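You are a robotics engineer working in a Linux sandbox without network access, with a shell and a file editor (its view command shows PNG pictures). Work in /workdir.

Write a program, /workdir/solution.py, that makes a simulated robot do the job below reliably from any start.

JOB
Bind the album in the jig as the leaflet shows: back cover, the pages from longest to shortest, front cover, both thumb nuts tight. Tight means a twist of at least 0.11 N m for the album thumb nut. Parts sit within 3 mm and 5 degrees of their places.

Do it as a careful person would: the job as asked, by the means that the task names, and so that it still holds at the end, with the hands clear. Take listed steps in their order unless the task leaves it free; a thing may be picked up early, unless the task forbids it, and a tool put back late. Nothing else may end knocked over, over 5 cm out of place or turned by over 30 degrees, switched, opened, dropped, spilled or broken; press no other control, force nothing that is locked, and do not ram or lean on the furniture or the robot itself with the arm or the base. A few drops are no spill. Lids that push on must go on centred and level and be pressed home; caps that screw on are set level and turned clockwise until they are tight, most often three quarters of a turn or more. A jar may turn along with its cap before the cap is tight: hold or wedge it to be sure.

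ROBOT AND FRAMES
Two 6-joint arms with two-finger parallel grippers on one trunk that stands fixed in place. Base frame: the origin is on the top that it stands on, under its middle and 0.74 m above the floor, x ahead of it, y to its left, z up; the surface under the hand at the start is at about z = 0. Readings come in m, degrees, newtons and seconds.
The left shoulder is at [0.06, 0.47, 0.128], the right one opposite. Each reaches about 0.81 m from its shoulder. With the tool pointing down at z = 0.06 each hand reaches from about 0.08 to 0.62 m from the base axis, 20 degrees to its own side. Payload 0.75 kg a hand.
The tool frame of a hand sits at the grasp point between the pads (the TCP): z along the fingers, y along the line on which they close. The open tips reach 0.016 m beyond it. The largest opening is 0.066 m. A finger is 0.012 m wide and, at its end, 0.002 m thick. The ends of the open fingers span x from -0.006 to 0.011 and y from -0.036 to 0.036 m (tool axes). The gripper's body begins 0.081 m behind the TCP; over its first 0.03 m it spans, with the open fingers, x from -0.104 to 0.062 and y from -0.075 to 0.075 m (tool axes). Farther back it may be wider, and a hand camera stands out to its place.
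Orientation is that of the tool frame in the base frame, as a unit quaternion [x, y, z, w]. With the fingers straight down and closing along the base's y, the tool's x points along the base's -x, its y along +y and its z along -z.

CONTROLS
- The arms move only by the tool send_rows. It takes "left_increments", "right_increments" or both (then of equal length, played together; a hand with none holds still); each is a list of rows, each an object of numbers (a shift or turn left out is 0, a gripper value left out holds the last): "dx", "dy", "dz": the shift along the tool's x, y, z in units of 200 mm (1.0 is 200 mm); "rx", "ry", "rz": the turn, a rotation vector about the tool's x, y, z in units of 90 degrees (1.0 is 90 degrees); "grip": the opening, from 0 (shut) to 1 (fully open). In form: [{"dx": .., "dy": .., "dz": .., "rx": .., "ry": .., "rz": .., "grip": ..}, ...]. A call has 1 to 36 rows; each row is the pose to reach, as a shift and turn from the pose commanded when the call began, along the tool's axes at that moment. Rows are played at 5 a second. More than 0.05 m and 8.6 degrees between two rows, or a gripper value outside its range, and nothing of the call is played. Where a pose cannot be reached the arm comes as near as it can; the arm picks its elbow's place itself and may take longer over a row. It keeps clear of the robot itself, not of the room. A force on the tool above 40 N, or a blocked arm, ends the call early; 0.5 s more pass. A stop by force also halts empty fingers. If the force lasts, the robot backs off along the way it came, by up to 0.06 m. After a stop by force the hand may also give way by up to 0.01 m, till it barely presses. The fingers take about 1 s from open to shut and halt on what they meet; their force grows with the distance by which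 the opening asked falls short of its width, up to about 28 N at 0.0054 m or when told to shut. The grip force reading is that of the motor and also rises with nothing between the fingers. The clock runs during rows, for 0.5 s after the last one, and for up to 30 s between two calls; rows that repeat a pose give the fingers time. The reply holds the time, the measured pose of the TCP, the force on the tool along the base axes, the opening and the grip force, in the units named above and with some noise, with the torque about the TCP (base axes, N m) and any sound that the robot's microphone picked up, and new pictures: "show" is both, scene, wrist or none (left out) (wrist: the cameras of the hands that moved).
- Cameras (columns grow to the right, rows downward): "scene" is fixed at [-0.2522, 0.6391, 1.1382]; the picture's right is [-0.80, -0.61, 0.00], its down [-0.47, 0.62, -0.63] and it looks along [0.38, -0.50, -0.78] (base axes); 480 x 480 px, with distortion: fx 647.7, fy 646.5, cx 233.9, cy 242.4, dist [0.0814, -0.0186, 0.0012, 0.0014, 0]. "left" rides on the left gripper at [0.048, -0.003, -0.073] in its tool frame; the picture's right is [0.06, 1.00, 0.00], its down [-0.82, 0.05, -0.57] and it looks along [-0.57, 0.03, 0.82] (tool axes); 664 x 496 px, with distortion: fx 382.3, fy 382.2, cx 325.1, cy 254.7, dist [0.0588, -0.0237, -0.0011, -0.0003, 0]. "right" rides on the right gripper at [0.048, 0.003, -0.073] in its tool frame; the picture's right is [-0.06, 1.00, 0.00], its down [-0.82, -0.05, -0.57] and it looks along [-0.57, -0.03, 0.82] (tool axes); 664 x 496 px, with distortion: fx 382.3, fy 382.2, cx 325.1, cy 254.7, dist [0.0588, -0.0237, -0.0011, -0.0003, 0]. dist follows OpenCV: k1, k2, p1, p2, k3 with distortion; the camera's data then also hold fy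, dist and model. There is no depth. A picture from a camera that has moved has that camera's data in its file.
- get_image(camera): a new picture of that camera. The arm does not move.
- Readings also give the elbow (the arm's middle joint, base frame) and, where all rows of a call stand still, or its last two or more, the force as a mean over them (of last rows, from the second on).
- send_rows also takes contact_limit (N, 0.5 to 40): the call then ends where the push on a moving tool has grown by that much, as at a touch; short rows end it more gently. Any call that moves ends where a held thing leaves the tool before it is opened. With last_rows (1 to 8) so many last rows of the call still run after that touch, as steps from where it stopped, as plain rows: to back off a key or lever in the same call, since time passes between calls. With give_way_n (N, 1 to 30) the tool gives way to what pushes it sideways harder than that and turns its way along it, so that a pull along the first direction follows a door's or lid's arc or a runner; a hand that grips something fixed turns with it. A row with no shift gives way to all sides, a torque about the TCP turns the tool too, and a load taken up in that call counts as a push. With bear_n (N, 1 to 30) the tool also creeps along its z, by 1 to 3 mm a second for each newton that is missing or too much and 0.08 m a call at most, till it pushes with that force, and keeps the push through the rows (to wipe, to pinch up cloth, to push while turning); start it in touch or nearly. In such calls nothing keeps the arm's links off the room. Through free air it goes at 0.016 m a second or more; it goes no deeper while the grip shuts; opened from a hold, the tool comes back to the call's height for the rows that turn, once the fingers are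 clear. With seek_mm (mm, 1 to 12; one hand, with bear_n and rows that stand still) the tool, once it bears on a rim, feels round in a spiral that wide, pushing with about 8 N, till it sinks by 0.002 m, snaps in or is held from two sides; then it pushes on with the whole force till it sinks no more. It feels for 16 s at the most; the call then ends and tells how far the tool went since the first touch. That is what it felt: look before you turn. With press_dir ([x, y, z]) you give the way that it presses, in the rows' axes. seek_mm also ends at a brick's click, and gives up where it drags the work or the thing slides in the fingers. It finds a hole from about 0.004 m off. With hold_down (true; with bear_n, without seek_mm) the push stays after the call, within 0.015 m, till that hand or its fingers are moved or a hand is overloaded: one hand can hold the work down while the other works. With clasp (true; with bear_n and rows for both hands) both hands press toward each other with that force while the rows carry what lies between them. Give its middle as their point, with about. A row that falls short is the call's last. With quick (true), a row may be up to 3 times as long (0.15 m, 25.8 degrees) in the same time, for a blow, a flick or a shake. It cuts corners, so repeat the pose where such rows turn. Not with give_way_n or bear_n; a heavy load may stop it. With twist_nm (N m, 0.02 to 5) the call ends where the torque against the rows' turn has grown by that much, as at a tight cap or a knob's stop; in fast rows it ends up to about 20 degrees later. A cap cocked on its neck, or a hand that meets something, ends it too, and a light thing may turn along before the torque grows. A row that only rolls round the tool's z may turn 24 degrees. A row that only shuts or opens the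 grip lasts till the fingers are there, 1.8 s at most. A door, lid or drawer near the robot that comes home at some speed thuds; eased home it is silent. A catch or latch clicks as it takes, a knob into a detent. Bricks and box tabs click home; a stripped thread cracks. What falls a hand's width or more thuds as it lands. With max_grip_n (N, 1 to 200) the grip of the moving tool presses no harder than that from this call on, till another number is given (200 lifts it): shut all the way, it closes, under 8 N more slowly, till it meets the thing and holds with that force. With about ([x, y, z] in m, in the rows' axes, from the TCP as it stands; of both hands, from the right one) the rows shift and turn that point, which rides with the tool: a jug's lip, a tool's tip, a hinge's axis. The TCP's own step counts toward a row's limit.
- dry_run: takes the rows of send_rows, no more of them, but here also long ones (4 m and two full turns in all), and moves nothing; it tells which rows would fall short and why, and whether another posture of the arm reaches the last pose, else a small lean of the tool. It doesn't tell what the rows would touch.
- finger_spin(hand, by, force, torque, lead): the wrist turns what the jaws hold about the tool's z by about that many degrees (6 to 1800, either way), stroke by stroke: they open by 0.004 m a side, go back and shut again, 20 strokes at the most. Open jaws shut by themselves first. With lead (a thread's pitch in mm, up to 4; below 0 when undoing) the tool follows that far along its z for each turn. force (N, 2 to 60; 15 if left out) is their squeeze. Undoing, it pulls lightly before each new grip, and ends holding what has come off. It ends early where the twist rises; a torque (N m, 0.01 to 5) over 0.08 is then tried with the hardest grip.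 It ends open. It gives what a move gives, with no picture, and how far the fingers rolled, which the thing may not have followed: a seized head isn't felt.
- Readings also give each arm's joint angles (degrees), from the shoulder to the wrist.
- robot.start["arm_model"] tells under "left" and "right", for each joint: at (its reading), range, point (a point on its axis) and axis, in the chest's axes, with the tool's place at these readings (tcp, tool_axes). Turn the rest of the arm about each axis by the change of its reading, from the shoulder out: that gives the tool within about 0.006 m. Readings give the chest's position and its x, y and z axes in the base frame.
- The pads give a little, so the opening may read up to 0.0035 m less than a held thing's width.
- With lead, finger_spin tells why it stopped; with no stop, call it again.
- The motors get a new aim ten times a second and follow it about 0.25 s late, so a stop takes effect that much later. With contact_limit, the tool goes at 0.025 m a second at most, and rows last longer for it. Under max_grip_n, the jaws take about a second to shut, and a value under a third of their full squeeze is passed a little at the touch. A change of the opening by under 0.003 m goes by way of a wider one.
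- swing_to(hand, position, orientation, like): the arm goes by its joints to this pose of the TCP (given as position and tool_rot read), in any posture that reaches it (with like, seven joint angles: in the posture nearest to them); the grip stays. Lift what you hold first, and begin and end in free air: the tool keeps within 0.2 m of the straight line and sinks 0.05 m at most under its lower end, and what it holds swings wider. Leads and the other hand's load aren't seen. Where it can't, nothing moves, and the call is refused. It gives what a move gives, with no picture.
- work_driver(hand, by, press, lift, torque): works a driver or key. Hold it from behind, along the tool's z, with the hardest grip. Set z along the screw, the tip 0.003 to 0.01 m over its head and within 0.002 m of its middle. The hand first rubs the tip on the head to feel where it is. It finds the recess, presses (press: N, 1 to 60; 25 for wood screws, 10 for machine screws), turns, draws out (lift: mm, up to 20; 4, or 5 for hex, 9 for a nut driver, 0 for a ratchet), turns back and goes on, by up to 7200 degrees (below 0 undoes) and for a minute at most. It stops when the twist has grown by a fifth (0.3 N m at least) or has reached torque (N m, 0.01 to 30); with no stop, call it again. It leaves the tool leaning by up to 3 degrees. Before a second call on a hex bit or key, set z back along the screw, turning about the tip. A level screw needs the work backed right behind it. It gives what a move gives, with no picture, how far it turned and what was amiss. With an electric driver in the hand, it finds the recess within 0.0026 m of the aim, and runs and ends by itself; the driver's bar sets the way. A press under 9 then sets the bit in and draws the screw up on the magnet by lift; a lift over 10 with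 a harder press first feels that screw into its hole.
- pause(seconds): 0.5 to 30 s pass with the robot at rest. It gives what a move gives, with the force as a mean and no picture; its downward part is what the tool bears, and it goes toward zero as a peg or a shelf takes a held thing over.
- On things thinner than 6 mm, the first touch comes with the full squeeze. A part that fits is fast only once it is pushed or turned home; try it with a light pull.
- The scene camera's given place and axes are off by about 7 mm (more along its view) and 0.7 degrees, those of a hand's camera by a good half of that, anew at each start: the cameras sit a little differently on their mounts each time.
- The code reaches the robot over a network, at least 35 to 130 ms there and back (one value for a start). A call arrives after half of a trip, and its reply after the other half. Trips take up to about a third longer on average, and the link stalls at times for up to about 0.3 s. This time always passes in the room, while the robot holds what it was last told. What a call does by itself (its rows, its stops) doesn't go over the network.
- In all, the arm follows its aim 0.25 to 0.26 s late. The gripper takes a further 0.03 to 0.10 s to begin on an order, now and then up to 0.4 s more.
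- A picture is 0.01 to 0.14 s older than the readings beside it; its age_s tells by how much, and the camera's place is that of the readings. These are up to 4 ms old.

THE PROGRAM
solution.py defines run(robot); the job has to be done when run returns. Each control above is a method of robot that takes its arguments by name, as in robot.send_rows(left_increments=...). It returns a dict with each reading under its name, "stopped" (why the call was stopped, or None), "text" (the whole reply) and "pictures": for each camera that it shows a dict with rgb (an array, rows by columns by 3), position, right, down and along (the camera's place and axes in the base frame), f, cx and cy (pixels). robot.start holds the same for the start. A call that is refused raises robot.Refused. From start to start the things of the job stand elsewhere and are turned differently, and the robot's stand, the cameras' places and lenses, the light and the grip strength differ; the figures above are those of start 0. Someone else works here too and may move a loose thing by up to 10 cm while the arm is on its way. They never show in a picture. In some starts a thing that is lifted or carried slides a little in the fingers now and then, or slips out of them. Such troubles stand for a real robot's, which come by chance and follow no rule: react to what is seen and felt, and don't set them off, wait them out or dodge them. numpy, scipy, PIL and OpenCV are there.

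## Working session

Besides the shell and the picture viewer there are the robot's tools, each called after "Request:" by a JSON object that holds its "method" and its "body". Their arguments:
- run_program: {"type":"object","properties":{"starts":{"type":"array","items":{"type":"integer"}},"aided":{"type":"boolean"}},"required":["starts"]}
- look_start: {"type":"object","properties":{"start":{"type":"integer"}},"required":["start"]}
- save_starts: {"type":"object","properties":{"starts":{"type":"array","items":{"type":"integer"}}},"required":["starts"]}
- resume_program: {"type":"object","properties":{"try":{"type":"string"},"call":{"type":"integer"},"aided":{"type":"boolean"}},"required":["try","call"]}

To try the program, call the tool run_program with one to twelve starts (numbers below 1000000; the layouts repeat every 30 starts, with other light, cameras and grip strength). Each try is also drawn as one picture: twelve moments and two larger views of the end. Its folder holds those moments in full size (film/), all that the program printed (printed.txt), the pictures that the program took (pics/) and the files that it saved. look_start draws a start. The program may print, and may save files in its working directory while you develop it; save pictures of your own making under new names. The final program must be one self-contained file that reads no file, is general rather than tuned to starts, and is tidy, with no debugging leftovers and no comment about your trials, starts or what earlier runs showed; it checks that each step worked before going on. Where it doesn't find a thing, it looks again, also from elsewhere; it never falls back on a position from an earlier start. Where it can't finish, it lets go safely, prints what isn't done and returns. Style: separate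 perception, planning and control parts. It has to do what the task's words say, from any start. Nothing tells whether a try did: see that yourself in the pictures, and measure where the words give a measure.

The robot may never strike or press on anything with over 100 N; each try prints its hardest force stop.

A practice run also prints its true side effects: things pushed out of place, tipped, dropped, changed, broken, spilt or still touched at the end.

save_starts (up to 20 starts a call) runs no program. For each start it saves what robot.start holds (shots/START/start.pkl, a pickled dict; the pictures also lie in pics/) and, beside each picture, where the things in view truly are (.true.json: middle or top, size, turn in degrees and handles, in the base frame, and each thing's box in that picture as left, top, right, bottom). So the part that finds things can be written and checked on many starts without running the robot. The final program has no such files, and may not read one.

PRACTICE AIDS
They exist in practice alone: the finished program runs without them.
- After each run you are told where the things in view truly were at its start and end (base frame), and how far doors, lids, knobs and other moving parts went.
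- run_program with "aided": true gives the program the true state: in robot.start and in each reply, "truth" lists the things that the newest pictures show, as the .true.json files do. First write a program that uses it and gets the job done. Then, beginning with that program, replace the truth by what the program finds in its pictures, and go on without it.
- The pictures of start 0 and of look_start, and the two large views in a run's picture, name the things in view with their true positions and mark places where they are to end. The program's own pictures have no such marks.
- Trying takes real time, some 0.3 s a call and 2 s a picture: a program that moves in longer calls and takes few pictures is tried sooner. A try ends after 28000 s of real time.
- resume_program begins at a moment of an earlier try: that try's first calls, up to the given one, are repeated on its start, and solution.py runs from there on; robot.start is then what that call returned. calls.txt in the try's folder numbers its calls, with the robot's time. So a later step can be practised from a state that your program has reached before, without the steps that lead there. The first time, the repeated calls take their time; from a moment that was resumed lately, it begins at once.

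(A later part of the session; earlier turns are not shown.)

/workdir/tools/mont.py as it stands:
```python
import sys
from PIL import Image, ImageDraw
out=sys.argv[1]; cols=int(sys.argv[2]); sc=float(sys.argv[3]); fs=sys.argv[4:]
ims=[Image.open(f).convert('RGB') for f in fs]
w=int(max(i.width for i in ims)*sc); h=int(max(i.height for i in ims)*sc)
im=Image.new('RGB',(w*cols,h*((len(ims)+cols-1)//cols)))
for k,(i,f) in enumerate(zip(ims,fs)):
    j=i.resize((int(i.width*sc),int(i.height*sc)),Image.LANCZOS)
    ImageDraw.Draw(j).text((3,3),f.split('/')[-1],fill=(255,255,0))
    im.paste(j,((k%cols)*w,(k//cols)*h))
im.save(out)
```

```bash
cd /workdir && grep -h "PICK" runs/032_start70/log.txt runs/032_start78/log.txt runs/032_start86/log.txt| cut -c1-200; n=$(grep -n "STEP yellow" runs/032_start78/log.txt | head -1 | cut -d: -f1); sed -n "$n,+215p" runs/032_start78/log.txt | grep -v "lowered" | cut -c1-170 | awk '!/fit (red|first|second|front|orange page [01].[0-9]* [0-9]*\/[0-9][0-9] )/' | tail -175
```

```text
[102.9 c35 p11] PICK back cover left [343.85 163.5   15.99   8.43   0.02] grip [  9.    0.  -12.5   0.    0.    0. ] cost 0.0 lean 0
[165.2 c77 p19] PICK purple page right [ 339.94 -374.62   16.01   -4.38    0.01] grip [  10.09    0.    -12.52    7.85    0.   -179.83] cost 0.2 lean 0
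[231.2 c124 p27] PICK blue page right [ 351.66 -222.98   16.01   -4.36    0.02] grip [   9.    -0.   -12.5   -0.    -0.  -180. ] cost 0.0 lean 0
[301.8 c171 p35] PICK green page left [310.6  389.79  16.03   8.44   0.01] grip [  9.    0.  -12.5   0.    0.    0. ] cost 0.0 lean 0
[371.7 c216 p43] PICK yellow page right [ 334.37 -449.69   16.02   -4.45    0.01] grip [ -1.09   0.   -12.52   0.     5.     0.  ] cost 2.1 lean 5
[448.2 c252 p49] PICK yellow page right [ 334.7  -450.73   16.     -4.67    0.01] grip [ -2.17   0.   -12.42   0.    10.     0.  ] cost 2.3 lean 5
[518.7 c295 p57] PICK orange page right [ 345.59 -298.45   15.98   -4.49    0.01] grip [  -0.    -0.   -12.5   -0.    -0.  -180. ] cost 0.0 lean 0
[585.1 c339 p65] PICK red page left [332.73 239.15  15.95   8.53   0.04] grip [ -0.    0.  -12.5   0.    0.    0. ] cost 0.0 lean 0
[637.0 c380 p73] PICK front cover left [321.96 314.47  15.95   8.43   0.06] grip [ -0.    0.  -12.5   0.    0.    0. ] cost 0.0 lean 0
[698.0 c422 p81] PICK first thumb nut right [ 226.98 -251.37    6.14  -19.74    0.02] grip [ -0.   0. -21.   0.   0.   0.] cost 0.0 lean 0
[984.2 c608 p104] PICK second thumb nut left [217.27 184.45   6.5    7.44   0.  ] grip [ -0.   0. -21.   0.   0.   0.] cost 0.0 lean 0
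[102.3 c35 p11] PICK back cover left [359.16 235.24  16.    -0.92   0.02] grip [  9.    0.  -12.5   0.    0.    0. ] cost 0.0 lean 0
[166.4 c77 p19] PICK purple page right [ 353.63 -257.44   15.96  -11.15    0.01] grip [-12.24   0.   -12.19   0.    15.     0.  ] cost 2.0 lean 0
[226.3 c120 p27] PICK blue page right [ 382.57 -108.11   16.    -11.04    0.03] grip [ -4.28   0.   -11.83   0.    20.     0.  ] cost 2.3 lean 0
[302.2 c170 p35] PICK green page left [363.29 463.55  16.    -0.91   0.  ] grip [  9.    0.  -12.5   0.    0.    0. ] cost 0.0 lean 0
[366.4 c215 p43] PICK yellow page right [ 337.9  -332.26   16.02  -11.2     0.02] grip [-13.28   0.   -11.83   0.    20.     0.  ] cost 2.5 lean 0
[447.8 c282 p56] PICK orange page right [ 367.27 -183.32   15.93  -11.18    0.  ] grip [-13.28   0.   -11.83   0.    20.     0.  ] cost 2.7 lean 0
[575.7 c379 p73] PICK orange page right [ 367.39 -183.53   16.    -11.26    0.  ] grip [-13.28   0.   -11.83   0.    20.     0.  ] cost 2.6 lean 0
[659.9 c437 p81] PICK red page left [360.13 310.98  16.    -0.81   0.01] grip [ -0.    0.  -12.5   0.    0.    0. ] cost 0.0 lean 0
[711.7 c481 p89] PICK front cover left [361.83 387.23  16.01  -0.95   0.03] grip [ -0.    0.  -12.5   0.    0.    0. ] cost 0.0 lean 0
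[763.4 c523 p97] PICK first thumb nut left [ 254.82 -122.83    5.43  -17.34    0.01] grip [  3.17   0.   -22.29   0.   -20.     0.  ] cost 2.1 lean 0
[808.6 c553 p102] PICK first thumb nut left [ 250.32 -123.51    7.53   -1.95    0.  ] grip [  3.17   0.   -22.29   0.   -20.     0.  ] cost 2.1 lean 0
[1020.3 c708 p123] PICK second thumb nut left [238.14 273.6    6.72 -54.58   0.05] grip [ -0.   0. -21.   0.   0.   0.] cost 0.0 lean 0
[101.1 c35 p11] PICK back cover left [353.94 243.14  16.01  -5.61   0.03] grip [  9.    0.  -12.5   0.    0.    0. ] cost 0.0 lean 0
[164.9 c77 p19] PICK purple page right [ 394.27 -252.66   15.98    3.45    0.01] grip [-12.24   0.   -12.19   0.    15.     0.  ] cost 2.0 lean 0
[233.7 c122 p27] PICK blue page right [ 384.6  -100.87   15.97    3.42    0.02] grip [ -12.24   -0.    -14.77  -23.49   -0.   -178.46] cost 2.2 lean 0
[301.8 c167 p35] PICK green page left [375.23 470.71  16.01  -5.38   0.01] grip [  9.    0.  -12.5   0.    0.    0. ] cost 0.0 lean 0
[366.5 c211 p43] PICK yellow page right [ 398.01 -328.81   16.03    3.34    0.01] grip [-13.28   0.   -11.83   0.    20.     0.  ] cost 2.4 lean 0
[435.2 c254 p51] PICK orange page right [ 389.13 -176.99   15.98    3.48    0.02] grip [ -13.28   -0.    -15.25  -31.26   -0.   -177.27] cost 2.6 lean 0
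[500.8 c296 p59] PICK red page left [361.34 319.05  15.95  -5.58   0.02] grip [ -0.    0.  -12.5   0.    0.    0. ] cost 0.0 lean 0
[548.9 c336 p67] PICK front cover left [369.05 394.71  15.97  -5.7    0.03] grip [ -0.    0.  -12.5   0.    0.    0. ] cost 0.0 lean 0
[604.9 c377 p75] PICK first thumb nut right [ 265.   -146.47    5.92  -18.26    0.01] grip [  3.17   0.   -22.29   0.   -20.     0.  ] cost 2.1 lean 0
[823.8 c539 p94] PICK second thumb nut left [236.18 292.61   5.49   7.77   0.01] grip [ -0.   0. -21.   0.   0.   0.] cost 0.0 lean 0
[384.9 c226 p45]   move r to [ 350.88 -334.87   34.46  168.78   20.  ] err [ 0.34 -0.04  0.27  0.02  0.17  0.03] F [1.5, 0.8, 2.5]
[386.1 c227 p45]   move r to [ 350.88 -334.87   27.86  168.78   20.  ] err [-0.35  0.13 -0.53  0.09 -0.31  0.06] F [0.9, -0.1, 2.9]
[387.4 c228 p45]   opening r 0 -> 0.055 31.1
[388.9 c229 p45]   move r to [ 350.43 -334.74   47.23  168.84   19.69] err [-0.46  0.21 -0.62  0.01  0.13 -0.17] F [0.7, -0.6, -3.2]
[389.9 c231 p46]     fit yellow page 0.99 137/138 d [ 0.18 -0.04  0.27 -0.04  0.23 -0.1 ] sd [0.08 0.04 0.08 0.21 0.1  0.04]
[389.9 c231 p46]   held True [-12.68   0.07 -11.08   0.07  19.46  -0.07]
[392.0 c232 p46]   move r to [ 350.17 -334.42   96.8   169.02   19.82] err [-0.84  0.   -0.67 -0.18 -0.05 -0.17] F [-0.4, 0.6, -3.2]
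[400.6 c234 p46]   move r to [290.66  50.22  96.08  91.02  19.46] err [ 1.98 -2.31  3.02 -0.73 -0.53 -0.01] F [-4.5, -10.2, -0.5]
[401.7 c236 p47]     fit yellow page 1.00 138/137 d [ 0.11  0.   -0.05  0.18 -0.06  0.01] sd [0.08 0.04 0.08 0.21 0.1  0.04]
[401.7 c236 p47]   held True [-12.59   0.1  -11.12   0.25  19.52  -0.02]
[401.7 c236 p47]     fit green page 0.92 23/26 d [-0.28 -0.05  0.97  0.69  0.23 -0.21] sd [0.16 0.33 0.78 0.75 0.8  0.42]
[401.7 c236 p47]   noticed [] misfits []
[403.7 c237 p47]   move r to [289.66 109.67  96.08  91.02  19.46] err [-1.27 -0.48  1.92 -0.5  -0.36 -0.19] F [-6.9, -14.9, -2.5]
[404.7 c239 p48]     fit yellow page 1.00 138/138 d [-0.02 -0.   -0.01  0.05 -0.02  0.01] sd [0.08 0.04 0.08 0.21 0.1  0.04]
[404.7 c239 p48]   held True [-12.61   0.11 -11.12   0.3   19.54  -0.  ]
[404.7 c239 p48]   posts [-0.76  0.64 -0.82  0.32]
[404.7 c239 p48]     fit green page 0.93 42/55 d [-0.08 -0.42  1.16 -0.03  0.82  0.37] sd [0.17 0.16 0.3  0.58 0.34 0.19]
[404.7 c239 p48]     fit post 1.00 23/23 d [-0.48  0.4  -0.    0.    0.   -0.  ] sd [0.06 0.09 0.1  0.1  0.1  0.1 ]
[404.7 c239 p48]   noticed [('green page', array([334.82,  85.95,  32.74, -89.1 ,   0.  ]))] misfits [2.73]
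[404.7 c239 p48]   album [334.46  85.81  33.79 -88.72   0.82]
[407.0 c240 p48]   move r to [335.36  79.25  95.32  90.54  19.54] err [ 2.34 -1.47  2.8  -0.41  0.12  0.68] F [9.0, 15.7, 1.4]
[408.0 c241 p48]   move r to [335.36  79.25  92.52  90.54  19.54] err [ 1.41 -0.7   2.63 -0.06  0.52  0.02] F [8.4, 14.3, 1.0]
[409.2 c242 p48]   move r to [335.36  79.25  88.24  90.54  19.54] err [-0.03 -0.62 -0.78  0.    0.6   0.06] F [8.0, 14.7, 1.7]
[410.2 c243 p48]   move r to [335.36  79.25  81.32  90.54  19.54] err [-0.01 -0.43  2.34 -0.11  0.68  0.22] F [8.7, 13.0, 1.0]
[411.2 c244 p48]   move r to [335.36  79.25  81.32  90.54  19.54] err [-0.09 -0.34  2.46 -0.19  0.83 -0.28] F [6.4, 12.0, 0.3]
[412.2 c245 p48]   move r to [335.36  79.25  81.32  90.54  19.54] err [-0.9  -1.02  1.03 -0.17  0.51 -0.44] F [7.6, 12.0, 1.0]
[413.2 c246 p48]   move r to [335.36  79.25  81.32  90.54  19.54] err [-1.61 -3.28 -1.13 -0.03 -0.22  0.16] F [0.1, -2.1, -3.1]
[414.3 c248 p49]     fit yellow page 1.00 138/138 d [ 0.03 -0.02 -0.1  -0.09 -0.03 -0.  ] sd [0.08 0.04 0.08 0.21 0.1  0.04]
[414.3 c248 p49]   held True [-12.59   0.11 -11.21   0.21  19.57  -0.02]
[415.6 c249 p49]   move r to [335.37  79.26  76.41  90.57  19.57] err [ 0.48 -0.06  4.76 -0.53  0.73 -0.15] F [8.6, 10.5, 0.6]
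[416.6 c250 p49]   move r to [335.37  79.26  76.41  90.57  19.57] err [ 0.58  0.14  3.47 -0.63  0.81 -0.  ] F [7.3, 10.7, 0.4]
[417.7 c251 p49]   move r to [335.37  79.26  75.38  90.57  19.57] err [-0.7  -1.54  3.56 -0.39  0.4  -0.04] F [2.2, 3.5, -0.5]
[418.7 c252 p49]   move r to [335.37  79.26  74.68  90.57  19.57] err [-0.59 -1.45  4.37 -0.3   0.49 -0.11] F [2.3, 4.4, -0.4]
[419.8 c254 p50]     fit yellow page 0.99 137/138 d [-0.   -0.    0.01  0.05  0.   -0.01] sd [0.08 0.04 0.08 0.22 0.1  0.04]
[419.8 c254 p50]   held True [-12.59   0.13 -11.2    0.26  19.56  -0.02]
[419.8 c254 p50] PRINT the yellow page is caught; lifting it again
[421.3 c255 p50]   move r to [334.67  77.82  96.8   90.68  20.05] err [-0.21  0.04 -6.08  0.22 -0.41  0.24] F [-0.4, -1.5, -4.8]
[422.4 c257 p51]     fit yellow page 1.00 138/138 d [ 0.03 -0.   -0.01 -0.01 -0.01  0.  ] sd [0.08 0.04 0.08 0.22 0.1  0.04]
[422.4 c257 p51]   held True [-12.56   0.12 -11.21   0.25  19.57  -0.01]
[423.7 c258 p51]   move r to [334.47  77.96  96.8   90.41  19.72] err [-0.14  0.01 -0.27  0.01  0.   -0.02] F [-0.7, -0.2, -4.0]
[424.9 c259 p51]   move r to [290.52  50.75  96.21  90.56  19.57] err [-0.32  1.09 -4.57  0.02 -0.19 -0.2 ] F [6.4, 12.0, -0.5]
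[426.0 c261 p52]     fit yellow page 0.99 137/138 d [-0.01  0.03  0.06 -0.03  0.01 -0.01] sd [0.08 0.04 0.08 0.21 0.1  0.04]
[426.0 c261 p52]   held True [-12.57   0.09 -11.16   0.22  19.56  -0.03]
[426.0 c261 p52]   posts [-0.76  0.64 -0.87  0.51]
[426.0 c261 p52]     fit green page 0.96 25/26 d [ 0.06  0.41  0.33 -0.38 -0.13 -0.07] sd [0.16 0.33 0.67 0.66 0.79 0.47]
[426.0 c261 p52]     fit post 1.00 23/23 d [-0.05  0.19 -0.01  0.    0.    0.  ] sd [0.06 0.09 0.1  0.1  0.1  0.1 ]
[426.0 c261 p52]   noticed [('green page', array([334.97,  85.9 ,  32.75, -89.09,   0.  ]))] misfits [1.27]
[426.0 c261 p52]   album [335.25  85.89  33.03 -89.17   0.41]
[428.1 c262 p52]   move r to [335.69  79.2   95.36  90.78  19.56] err [ 0.87 -1.02 -1.   -0.   -0.08  0.49] F [-7.9, -13.2, -2.0]
[429.2 c263 p52]   move r to [335.69  79.2   87.86  90.78  19.56] err [ 1.18 -0.52  1.88  0.17 -0.24  0.36] F [-6.3, -11.0, -0.9]
[430.2 c264 p52]   move r to [335.69  79.2   85.55  90.78  19.56] err [-0.28  1.46  0.8   0.7  -0.02 -0.35] F [-6.7, -10.0, -0.5]
[431.4 c265 p52]   move r to [335.69  79.2   81.36  90.78  19.56] err [ 0.94  0.86 -1.03  0.34 -0.17 -0.24] F [2.1, 2.9, 2.6]
[432.5 c267 p53]     fit yellow page 1.00 138/138 d [ 0.   -0.03 -0.09  0.01 -0.04  0.01] sd [0.08 0.04 0.08 0.22 0.1  0.04]
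[432.5 c267 p53]   held True [-12.57   0.12 -11.24   0.22  19.59  -0.02]
[433.9 c268 p53]   move r to [335.71  79.2   76.44  90.76  19.59] err [ 0.63  0.47  0.15  0.65 -0.54 -0.19] F [-1.2, -1.7, 2.2]
[434.9 c269 p53]   move r to [335.71  79.2   71.71  90.76  19.59] err [-0.4   0.24 -2.4   0.78 -0.32  0.44] F [1.7, 2.7, 1.9]
[435.9 c270 p53]   move r to [335.71  79.2   65.62  90.76  19.59] err [ 0.23  1.52  1.41  0.62  0.11 -0.07] F [0.6, 1.4, 2.4]
[436.9 c271 p53]   move r to [335.71  79.2   64.49  90.76  19.59] err [ 0.93  0.73 -0.17  0.36 -0.14 -0.03] F [1.8, 3.1, 2.5]
[437.9 c272 p53]   move r to [335.71  79.2   61.94  90.76  19.59] err [ 0.56 -0.27  0.07  0.43 -0.23 -0.01] F [1.6, 3.4, 2.8]
[439.0 c274 p54]     fit yellow page 1.00 138/138 d [-0.   -0.01  0.03  0.05 -0.01  0.  ] sd [0.08 0.04 0.08 0.21 0.1  0.04]
[439.0 c274 p54]   held True [-12.58   0.13 -11.21   0.27  19.6   -0.01]
[440.5 c275 p54]   move r to [335.73  79.19  53.52  90.74  19.6 ] err [ 0.2   0.19 -1.3  -0.02  0.   -0.06] F [5.6, 6.3, 5.2]
[441.7 c276 p54]   opening r 66 -> 0.0657 0.1
[444.1 c277 p54]   move r to [335.73  79.38 115.    90.82  19.69] err [-0.6  -1.    2.61  0.04  0.12 -0.2 ] F [0.8, 0.4, -3.3]
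[445.2 c279 p55]     fit yellow page 1.00 142/143 d [-0.51 -0.73  0.38 -0.18 -0.21 -0.57] sd [0.15 0.04 0.2  0.69 0.29 0.06]
[445.2 c279 p55]   check_at True
[445.2 c279 p55] STEP orange page
[446.7 c280 p55]   move r to [341.43  90.33 115.    90.39  20.  ] err [ 0.63 -0.33 -0.35 -0.05 -0.19 -0.09] F [-7.5, -14.7, -2.8]
[447.8 c282 p56]   posts [0.31 0.28 0.17 0.47]
[447.8 c282 p56]     fit yellow page 1.00 153/153 d [ 0.25 -0.29  0.17 -0.16 -0.16 -0.03] sd [0.16 0.04 0.2  0.54 0.25 0.06]
[447.8 c282 p56]   noticed [('yellow page', array([334.42,  91.86,  35.71, -89.82,   0.  ]))] misfits [0.76]
[447.8 c282 p56]   album [334.42  91.9   35.85 -89.82   0.22]
[447.8 c282 p56] PICK orange page right [ 367.27 -183.32   15.93  -11.18    0.  ] grip [-13.28   0.   -11.83   0.    20.     0.  ] cost 2.7 lean 0
[455.3 c283 p56]   move r to [ 380.29 -185.9    97.76  168.82   20.  ] err [-1.24  1.95 -1.37 -0.95  0.15  0.02] F [8.7, 5.9, -0.5]
[456.4 c285 p57]     fit orange page 1.00 140/140 d [ 0.06  0.3  -0.23 -0.07  0.07 -0.01] sd [0.11 0.04 0.17 0.57 0.28 0.06]
[456.4 c285 p57]   noticed [] misfits [0.85]
[458.5 c286 p57]   move r to [ 380.32 -185.86   55.75  168.82   20.  ] err [-0.6   0.79 -0.52 -0.63  0.17 -0.17] F [0.9, 2.1, 2.6]
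[459.6 c288 p58]     fit orange page 1.00 165/165 d [-0.08  0.3   0.02 -0.01  0.08  0.03] sd [0.11 0.04 0.11 0.38 0.18 0.05]
[459.6 c288 p58]   noticed [] misfits [0.8]
[461.3 c289 p58]   move r to [ 380.35 -185.8    50.27  168.83   20.  ] err [ 1.   -0.28  0.01 -0.23 -0.11  0.02] F [0.1, -0.3, 2.4]
[462.3 c290 p58]   move r to [ 380.35 -185.8    45.51  168.83   20.  ] err [ 0.29  0.12 -0.8   0.05  0.19 -0.03] F [-1.2, -1.5, 2.1]
[463.3 c291 p58]   move r to [ 380.35 -185.8    40.75  168.83   20.  ] err [0.99 0.72 1.96 0.02 0.08 0.08] F [0.3, 0.0, 3.7]
[464.3 c292 p58]   move r to [ 380.35 -185.8    40.75  168.83   20.  ] err [0.79 0.61 1.76 0.02 0.08 0.08] F [1.2, 0.2, 2.9]
[465.3 c293 p58]   move r to [ 380.35 -185.8    40.75  168.83   20.  ] err [0.6  0.61 0.26 0.02 0.08 0.09] F [1.2, -0.1, 2.5]
[466.5 c294 p58]   move r to [ 380.35 -185.8    34.38  168.83   20.  ] err [ 0.23  0.38  0.02 -0.01 -0.04  0.22] F [1.6, 1.2, 2.0]
[467.7 c295 p58]   move r to [ 380.35 -185.8    27.75  168.83   20.  ] err [-0.55 -0.34  0.02  0.13 -0.06  0.14] F [1.1, 0.4, 1.9]
[469.4 c296 p58]   opening r 0 -> 0.055 31.0
[470.8 c297 p58]   move r to [ 379.61 -186.34   47.37  168.93   19.95] err [-0.97 -0.53 -0.54  0.04  0.14 -0.27] F [0.8, 0.5, -5.0]
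[471.9 c299 p59]     fit orange page 1.00 131/132 d [ 0.03 -0.02  0.25 -0.17  0.23 -0.27] sd [0.08 0.04 0.08 0.22 0.11 0.04]
[471.9 c299 p59]   held True [-12.72   0.06 -11.65   0.03  19.71  -0.18]
[474.0 c300 p59]   move r to [ 378.73 -186.66   96.8   169.36   19.95] err [-0.69 -0.07 -2.01 -0.    0.06 -0.24] F [0.2, 0.0, -4.5]
[481.4 c301 p59]   move r to [289.2  110.21  96.65  90.54  19.71] err [ 0.86 -0.48  0.96 -0.49 -0.39  0.3 ] F [-7.0, -15.6, -1.9]
[482.5 c303 p60]     fit orange page 1.00 131/131 d [ 0.1  -0.02 -0.12  0.41 -0.09  0.05] sd [0.08 0.04 0.08 0.23 0.11 0.05]
[482.5 c303 p60]   held True [-12.64   0.15 -11.75   0.42  19.8   -0.05]
[482.5 c303 p60]   posts [0.31 0.28 0.17 0.47]
[482.5 c303 p60]     fit yellow page 0.92 33/34 d [ 0.25  0.1   0.02  0.09  0.01 -0.08] sd [0.16 0.18 0.32 0.49 0.38 0.23]
[482.5 c303 p60]   noticed [('yellow page', array([334.53,  91.72,  35.71, -89.85,   0.  ]))] misfits [0.46]
[482.5 c303 p60]   album [334.58  91.61  35.73 -89.9    0.08]
[484.6 c304 p60]   move r to [335.15  83.79  95.95  90.31  19.8 ] err [ 1.62 -0.58  2.62 -0.19 -0.23  0.47] F [8.2, 16.1, 0.6]
[485.6 c305 p60]   move r to [335.15  83.79  93.03  90.31  19.8 ] err [ 0.09 -0.3   1.78  0.08  0.09 -0.19] F [8.7, 14.8, 1.1]
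[486.6 c306 p60]   move r to [335.15  83.79  88.38  90.31  19.8 ] err [ 0.02  0.08  1.04  0.04  0.25 -0.01] F [7.9, 14.6, 0.3]
[487.6 c307 p60]   move r to [335.15  83.79  85.68  90.31  19.8 ] err [-0.16 -0.02  1.13  0.04  0.24 -0.01] F [7.2, 13.5, 0.7]
[488.7 c308 p60]   move r to [335.15  83.79  81.95  90.31  19.8 ] err [ 0.09 -0.33 -0.33 -0.05  0.32 -0.  ] F [8.4, 14.4, -1.3]
[489.8 c310 p61]     fit orange page 1.00 131/131 d [ 0.03  0.01 -0.04 -0.17  0.   -0.01] sd [0.08 0.04 0.08 0.23 0.11 0.04]
[489.8 c310 p61]   held True [-12.61   0.1  -11.79   0.26  19.8   -0.09]
[491.0 c311 p61]   move r to [335.11  83.82  76.99  90.38  19.8 ] err [ 0.17 -1.17 -1.28 -0.02  0.24  0.23] F [8.3, 15.0, -2.0]
[492.1 c312 p61]   move r to [335.11  83.82  74.21  90.38  19.8 ] err [ 0.09 -1.28  1.62 -0.02  0.4   0.23] F [4.5, 9.2, -1.1]
[493.2 c313 p61]   move r to [335.11  83.82  74.33  90.38  19.8 ] err [ 0.11 -0.6   1.63 -0.14  0.74 -0.03] F [5.0, 9.4, -2.2]
[494.2 c314 p61]   move r to [335.11  83.82  71.47  90.38  19.8 ] err [-0.06 -1.01  1.   -0.23  0.81 -0.03] F [8.1, 15.1, -0.1]
[495.4 c315 p61]   move r to [335.11  83.82  67.48  90.38  19.8 ] err [-0.63 -2.11  0.47 -0.16  0.57 -0.01] F [3.5, 5.9, 0.2]
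[496.4 c316 p61]   move r to [335.11  83.82  65.22  90.38  19.8 ] err [-0.92 -2.79  4.02  0.03  0.41 -0.14] F [-2.7, -4.7, -2.7]
[497.4 c317 p61]   move r to [335.11  83.82  65.86  90.38  19.8 ] err [ 0.68 -0.44  4.33 -0.38  1.15 -0.13] F [6.6, 11.4, 0.4]
[498.4 c319 p62]     fit orange page 1.00 131/131 d [ 0.02 -0.   -0.    0.   -0.02 -0.  ] sd [0.08 0.04 0.08 0.23 0.11 0.04]
[498.4 c319 p62]   held True [-12.6    0.11 -11.79   0.26  19.82  -0.09]
[498.4 c319 p62] PRINT the orange page is caught; lifting it again
[500.1 c320 p62]   move r to [335.78  83.38  96.8   90.51  20.95] err [-0.2  -0.22 -4.14  0.24 -0.56  0.2 ] F [-0.1, -0.1, -4.3]
[501.2 c322 p63]     fit orange page 0.99 130/131 d [-0.02 -0.   -0.    0.01  0.02  0.01] sd [0.08 0.04 0.08 0.23 0.11 0.04]
[501.2 c322 p63]   held True [-12.61   0.11 -11.8    0.27  19.81  -0.09]
[502.5 c323 p63]   move r to [335.47  83.55  96.8   90.31  20.47] err [ 0.38 -0.2   1.18 -0.1   0.08  0.13] F [0.2, -0.6, -5.2]
[503.9 c324 p63]   move r to [289.49 110.1   96.8   90.37  19.81] err [-3.88  0.6  -1.05 -0.23 -0.1  -0.17] F [-6.3, -14.2, -2.7]
[505.0 c326 p64]     fit orange page 1.00 131/131 d [-0.01 -0.    0.04  0.14  0.01 -0.  ] sd [0.08 0.04 0.08 0.22 0.11 0.04]
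[505.0 c326 p64]   held True [-12.62   0.14 -11.75   0.41  19.8   -0.07]
[505.0 c326 p64]   posts [0.31 0.28 0.17 0.47]
[505.0 c326 p64]     fit yellow page 0.98 44/45 d [-0.11 -0.08 -0.16  0.07 -0.02 -0.2 ] sd [0.17 0.2  0.24 0.48 0.35 0.29]
[505.0 c326 p64]     fit post 0.00 0/12 d [-0.58 -1.34 -0.01  0.02  0.    0.  ] sd [0.07 0.09 0.1  0.1  0.1  0.1 ]
[505.0 c326 p64]   noticed [('yellow page', array([334.51,  91.75,  35.71, -89.89,   0.  ]))] misfits [0.7]
[505.0 c326 p64]   album [334.43  91.83  35.56 -90.07   0.08]
[507.1 c327 p64]   move r to [335.12  83.83  95.95  90.29  19.8 ] err [ 3.79 -0.12 -0.07  0.2  -0.09  0.2 ] F [-4.9, -6.7, -1.1]
[508.5 c328 p64]   move r to [335.12  83.83  88.92  90.29  19.8 ] err [ 1.35 -0.03 -3.15  0.39 -0.26 -0.06] F [2.0, 3.8, 2.3]
[509.5 c329 p64]   move r to [335.12  83.83  81.95  90.29  19.8 ] err [ 0.87  0.75  0.83  0.31 -0.02 -0.06] F [2.4, 2.0, 2.5]
[510.6 c331 p65]     fit orange page 0.98 129/131 d [ 0.01  0.   -0.05 -0.13 -0.02 -0.  ] sd [0.08 0.04 0.08 0.24 0.11 0.04]
[510.6 c331 p65]   held True [-12.61   0.11 -11.79   0.28  19.82  -0.09]
[511.9 c332 p65]   move r to [335.09  83.84  76.99  90.33  19.82] err [ 0.57  1.74  1.26  0.37 -0.27 -0.19] F [0.6, 0.7, 2.5]
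[513.3 c333 p65]   move r to [335.09  83.84  76.99  90.33  19.82] err [ 0.03  0.62  0.72  0.04  0.22 -0.14] F [9.2, 15.6, 0.3]
[514.3 c334 p65]   move r to [335.09  83.84  73.91  90.33  19.82] err [-0.05  0.51  1.    0.01  0.22  0.03] F [8.9, 14.7, 0.6]
[515.3 c335 p65]   move r to [335.09  83.84  70.77  90.33  19.82] err [ 0.07  0.2   0.64 -0.17  0.21  0.09] F [8.3, 14.6, -0.5]
[516.3 c336 p65]   move r to [335.09  83.84  66.95  90.33  19.82] err [-0.69 -0.11  0.87 -0.11  0.3   0.2 ] F [7.4, 14.3, 0.2]
[517.3 c337 p65]   move r to [335.09  83.84  65.16  90.33  19.82] err [-0.3   0.19  2.26 -0.27  0.3   0.17] F [7.7, 11.9, -0.6]
[518.3 c338 p65]   move r to [335.09  83.84  62.49  90.33  19.82] err [ 0.3   0.48  4.13 -0.43  0.46  0.15] F [6.6, 9.8, 0.3]
[519.4 c340 p66]     fit orange page 1.00 131/131 d [ 0.02  0.   -0.   -0.02 -0.01 -0.01] sd [0.08 0.04 0.08 0.22 0.11 0.04]
[519.4 c340 p66]   held True [-12.6    0.1  -11.79   0.26  19.83  -0.1 ]
[519.4 c340 p66] PRINT the orange page is caught; lifting it again
[521.3 c341 p66]   move r to [335.29  84.31  96.8   90.18  20.28] err [-0.17 -1.32 -4.89  0.11 -0.48 -0.48] F [1.8, 1.4, -3.7]
[522.3 c343 p67]     fit orange page 0.99 130/131 d [-0.01 -0.   -0.01 -0.01  0.02  0.  ] sd [0.08 0.04 0.08 0.23 0.11 0.04]
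[522.3 c343 p67]   held True [-12.61   0.1  -11.8    0.25  19.81  -0.1 ]
[523.7 c344 p67]   move r to [335.13  83.09  96.8   90.69  19.96] err [-0.32 -0.11 -0.85 -0.17  0.18  0.05] F [3.7, 5.0, -2.6]
[525.0 c345 p67]   move r to [289.44 110.13  96.8   90.35  19.82] err [-2.29 -1.29 -2.48  0.18 -0.51 -0.12] F [-6.1, -14.5, -2.6]
[526.1 c347 p68]     fit orange page 1.00 131/131 d [-0.02  0.    0.05  0.13  0.01 -0.  ] sd [0.08 0.04 0.08 0.22 0.11 0.04]
[526.1 c347 p68]   held True [-12.62   0.13 -11.76   0.37  19.8   -0.08]
[526.1 c347 p68]   posts [0.31 0.28 0.17 0.47]
[526.1 c347 p68]     fit yellow page 0.97 33/34 d [ 0.16 -1.19  1.57 -0.32  1.23 -0.43] sd [0.15 0.3  0.43 0.46 0.43 0.29]
[526.1 c347 p68]     fit post 0.00 0/12 d [-0.42 -1.   -0.01  0.02  0.    0.  ] sd [0.07 0.09 0.1  0.1  0.1  0.1 ]
[526.1 c347 p68]   noticed [('yellow page', array([334.45,  91.72,  35.71, -89.97,   0.01]))] misfits [4.71]
[526.1 c347 p68]   album [333.31  91.58  37.25 -90.33   1.26]
[528.3 c348 p68]   move r to [335.04  83.8   95.96  90.23  19.81] err [ 4.11  1.62 -1.31 -0.25 -0.1   0.38] F [-3.0, -2.5, 1.4]
[529.5 c349 p68]   move r to [335.04  83.8   88.3   90.23  19.81] err [ 0.33 -0.2   1.27  0.53 -0.03 -0.02] F [8.3, 16.1, 0.4]
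[530.5 c350 p68]   move r to [335.04  83.8   85.76  90.23  19.81] err [ 0.75 -0.31  2.72  0.37  0.13 -0.04] F [8.4, 13.6, 0.9]
[531.5 c351 p68]   move r to [335.04  83.8   81.96  90.23  19.81] err [ 0.48 -0.51  2.52  0.36  0.13 -0.03] F [8.4, 14.6, 0.9]
[532.5 c352 p68]   move r to [335.04  83.8   81.96  90.23  19.81] err [ 0.32 -0.43 -0.57  0.5   0.27  0.09] F [8.7, 15.7, 0.2]
[533.6 c354 p69]     fit orange page 1.00 131/131 d [ 0.03  0.   -0.05 -0.11 -0.01 -0.  ] sd [0.08 0.04 0.08 0.23 0.11 0.04]
[533.6 c354 p69]   held True [-12.6    0.11 -11.8    0.26  19.82  -0.1 ]
[534.9 c355 p69]   move r to [335.01  83.82  77.    90.27  19.82] err [-0.72 -0.37  0.7   0.73  0.36 -0.16] F [8.1, 14.5, 0.6]
[535.9 c356 p69]   move r to [335.01  83.82  73.9   90.27  19.82] err [ 0.25  0.22 -0.69 -0.18  0.44 -0.06] F [7.9, 12.7, -0.7]
[536.9 c357 p69]   move r to [335.01  83.82  69.64  90.27  19.82] err [-0.23 -0.58  0.45 -0.19  0.28 -0.05] F [8.9, 15.0, 0.5]
[537.9 c358 p69]   move r to [335.01  83.82  66.3   90.27  19.82] err [-0.02  0.1   2.91 -0.3   0.52  0.1 ] F [7.9, 12.2, 1.1]
[538.9 c359 p69]   move r to [335.01  83.82  65.86  90.27  19.82] err [ 0.26 -0.19  3.24 -0.43  0.36 -0.09] F [6.5, 9.7, -0.7]
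[540.0 c361 p70]     fit orange page 1.00 131/131 d [ 0.01 -0.    0.    0.01 -0.01 -0.01] sd [0.08 0.04 0.08 0.22 0.11 0.04]
[540.0 c361 p70]   held True [-12.6    0.11 -11.8    0.28  19.83  -0.1 ]
[540.0 c361 p70] PRINT the orange page is caught; lifting it again
[541.7 c362 p70]   move r to [335.18  83.53  96.8   90.37  20.18] err [-1.45 -2.13 -5.21  0.12 -0.47  0.44] F [0.7, 0.3, -4.8]
[542.8 c364 p71]     fit orange page 0.99 130/131 d [-0.01  0.   -0.   -0.03  0.02  0.  ] sd [0.08 0.04 0.08 0.23 0.11 0.04]
[542.8 c364 p71]   held True [-12.6    0.1  -11.8    0.25  19.81  -0.11]
[542.8 c364 p71] PRINT the orange page does not go down
[545.6 c366 p71]   move r to [334.01  81.9   96.8   90.    19.79] err [-0.25  0.41  2.6   0.04  0.   -0.18] F [1.1, 0.7, -2.3]
[552.6 c367 p71]   move r to [ 379.8  -186.14   97.76  168.68   19.94] err [ 0.24  0.85 -1.17 -0.45  0.72 -0.01] F [6.1, 5.0, -1.0]
```

```bash
cd /workdir && python3 tools/mont.py view/m.png 3 0.85 runs/032_start78/fit_0{50,54,56,60,61,62,66,70,79}.jpg; grep -A12 "PRINT the orange page does not" runs/032_start78/log.txt | cut -c1-180 | tail -8; grep -B14 -A12 "PRINT the left arm" runs/032_start78/log.txt | cut -c1-180
```

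```text
[556.4 c370 p71]   move r to [ 379.8  -186.14   33.88  168.68   19.94] err [ 0.73  0.91 -0.3  -0.03  0.12  0.21] F [1.1, 0.6, 1.9]
[557.4 c371 p71]   move r to [ 379.8  -186.14   28.76  168.68   19.94] err [ 0.33  0.6  -0.82  0.17  0.1  -0.21] F [1.0, 0.6, 2.1]
[557.4 c371 p71]   lowered, left -0.8
[558.6 c372 p71]   opening r 66 -> 0.066 0.0
[561.1 c373 p71]   move r to [ 379.75 -185.96  115.    168.91   19.93] err [-1.63 -0.46 -0.46 -0.08  0.24 -0.6 ] F [0.4, -0.1, -3.2]
[561.1 c373 p71] STEP orange page
[565.0 c374 p71]   move r to [ 323.81 -224.11  170.   -137.01    0.  ] err [ 0.37 -2.09  0.05 -0.03  0.1   0.72] F [6.2, 4.6, 1.9]
[566.0 c376 p72]   find orange page pic 72 [ 367.38 -183.53   16.    -11.26    0.  ]
[773.3 c531 p99]   lowered, left -0.1
[774.5 c532 p99]   move l to [ 253.89 -119.16   40.77  108.22   20.  ] err [-1.14  1.13 -3.61  0.28  0.71 -0.04] F [-3.2, 11.8, -0.5]
[775.5 c533 p99]   move l to [ 253.89 -119.16   32.65  108.22   20.  ] err [ 0.77 -1.94  3.85  0.1  -0.16  0.12] F [-0.8, 0.9, 2.8]
[776.5 c534 p99]   move l to [ 253.89 -119.16   32.32  108.22   20.  ] err [ 0.39 -1.35  1.47  0.1  -0.18  0.17] F [1.1, -3.2, 2.4]
[777.5 c535 p99]   move l to [ 253.89 -119.16   28.14  108.22   20.  ] err [ 0.21 -0.46  1.54  0.11 -0.17  0.25] F [0.9, -2.2, 1.8]
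[778.5 c536 p99]   move l to [ 253.89 -119.16   28.14  108.22   20.  ] err [ 0.84  0.36 -1.49 -0.14 -0.19 -0.14] F [1.9, -3.2, 2.6]
[778.5 c536 p99]   lowered, left -1.5
[780.1 c537 p99]   opening l 0 -> 0.021 31.3
[781.7 c538 p99]   move l to [ 254.61 -118.8    46.57  108.28   20.09] err [-1.04  0.02  1.99  0.14 -0.23 -0.06] F [2.3, -5.8, -3.5]
[782.8 c540 p100]     fit first thumb nut 0.11 2/15 d [-1.58 -2.36 -0.49  0.06 -0.06  0.  ] sd [1.35 0.26 1.8  2.   2.   2.  ]
[782.8 c540 p100]     fit first thumb nut 0.80 48/15 d [ -2.97 -10.67 -14.04 -91.92  50.26  -1.41] sd [0.67 0.43 0.56 1.2  1.24 4.84]
[782.8 c540 p100]   held True [ 21.6  -29.33   0.08 -93.7  -65.84  15.03]
[783.9 c541 p100] send_rows {} STOPPED stopped in row 1 (left hand): the held thing left the tool; the commanded pose is now the measured one
[783.9 c541 p100]    TEXT ['stopped in row 1 (left hand): the held thing left the tool; the commanded pose is now the measured one']
[783.9 c541 p100] PRINT the left arm stopped: stopped in row 1 (left hand): the held thing left the tool; the commanded pose is now the measured one
[787.1 c543 p100]   opening l 35 -> 0.0351 0.2
[789.2 c544 p100]   move l to [ 253.76 -118.48  115.    108.32   20.26] err [-0.88  0.92  1.24  0.12 -0.17  0.13] F [0.5, -0.8, -3.3]
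[790.6 c545 p100]   opening l 66 -> 0.0663 0.0
[795.8 c546 p100]   move l to [280. 470. 200. 180.   0.] err [ -4.78  -1.88 -10.31   2.3    1.15  -0.31] F [-3.3, 0.1, -4.3]
[799.0 c547 p100]   move r to [ 214.79 -175.69  170.   -117.74    0.  ] err [-1.87  2.85  3.25  1.   -1.    0.81] F [-3.2, -6.1, -2.1]
[800.1 c549 p101]   find first thumb nut pic 101 [ 250.34 -123.51    7.53   -0.78    0.  ]
[800.1 c549 p101] STEP first thumb nut
[803.8 c550 p101]   move r to [ 280. -470.  200.  180.    0.] err [-3.27 -0.57 -2.61 -1.37  0.46 -0.47] F [-3.9, 1.9, -3.3]
[807.6 c551 p101]   move l to [335.12 134.59 115.   131.31  20.  ] err [-1.45 -6.06  2.78  0.15 -0.43 -0.31] F [-3.5, 5.4, -0.7]
[808.6 c553 p102]   posts [ 0.33 -0.45 -0.1  -0.56]
[808.6 c553 p102]     fit front cover 1.00 125/125 d [-0.04  0.03 -0.15  0.26  0.4   0.23] sd [0.14 0.16 0.33 0.34 0.3  0.2 ]
[808.6 c553 p102]     fit post 0.89 16/18 d [ 0.09  0.01 -0.    0.    0.   -0.  ] sd [0.08 0.1  0.1  0.1  0.1  0.1 ]
```

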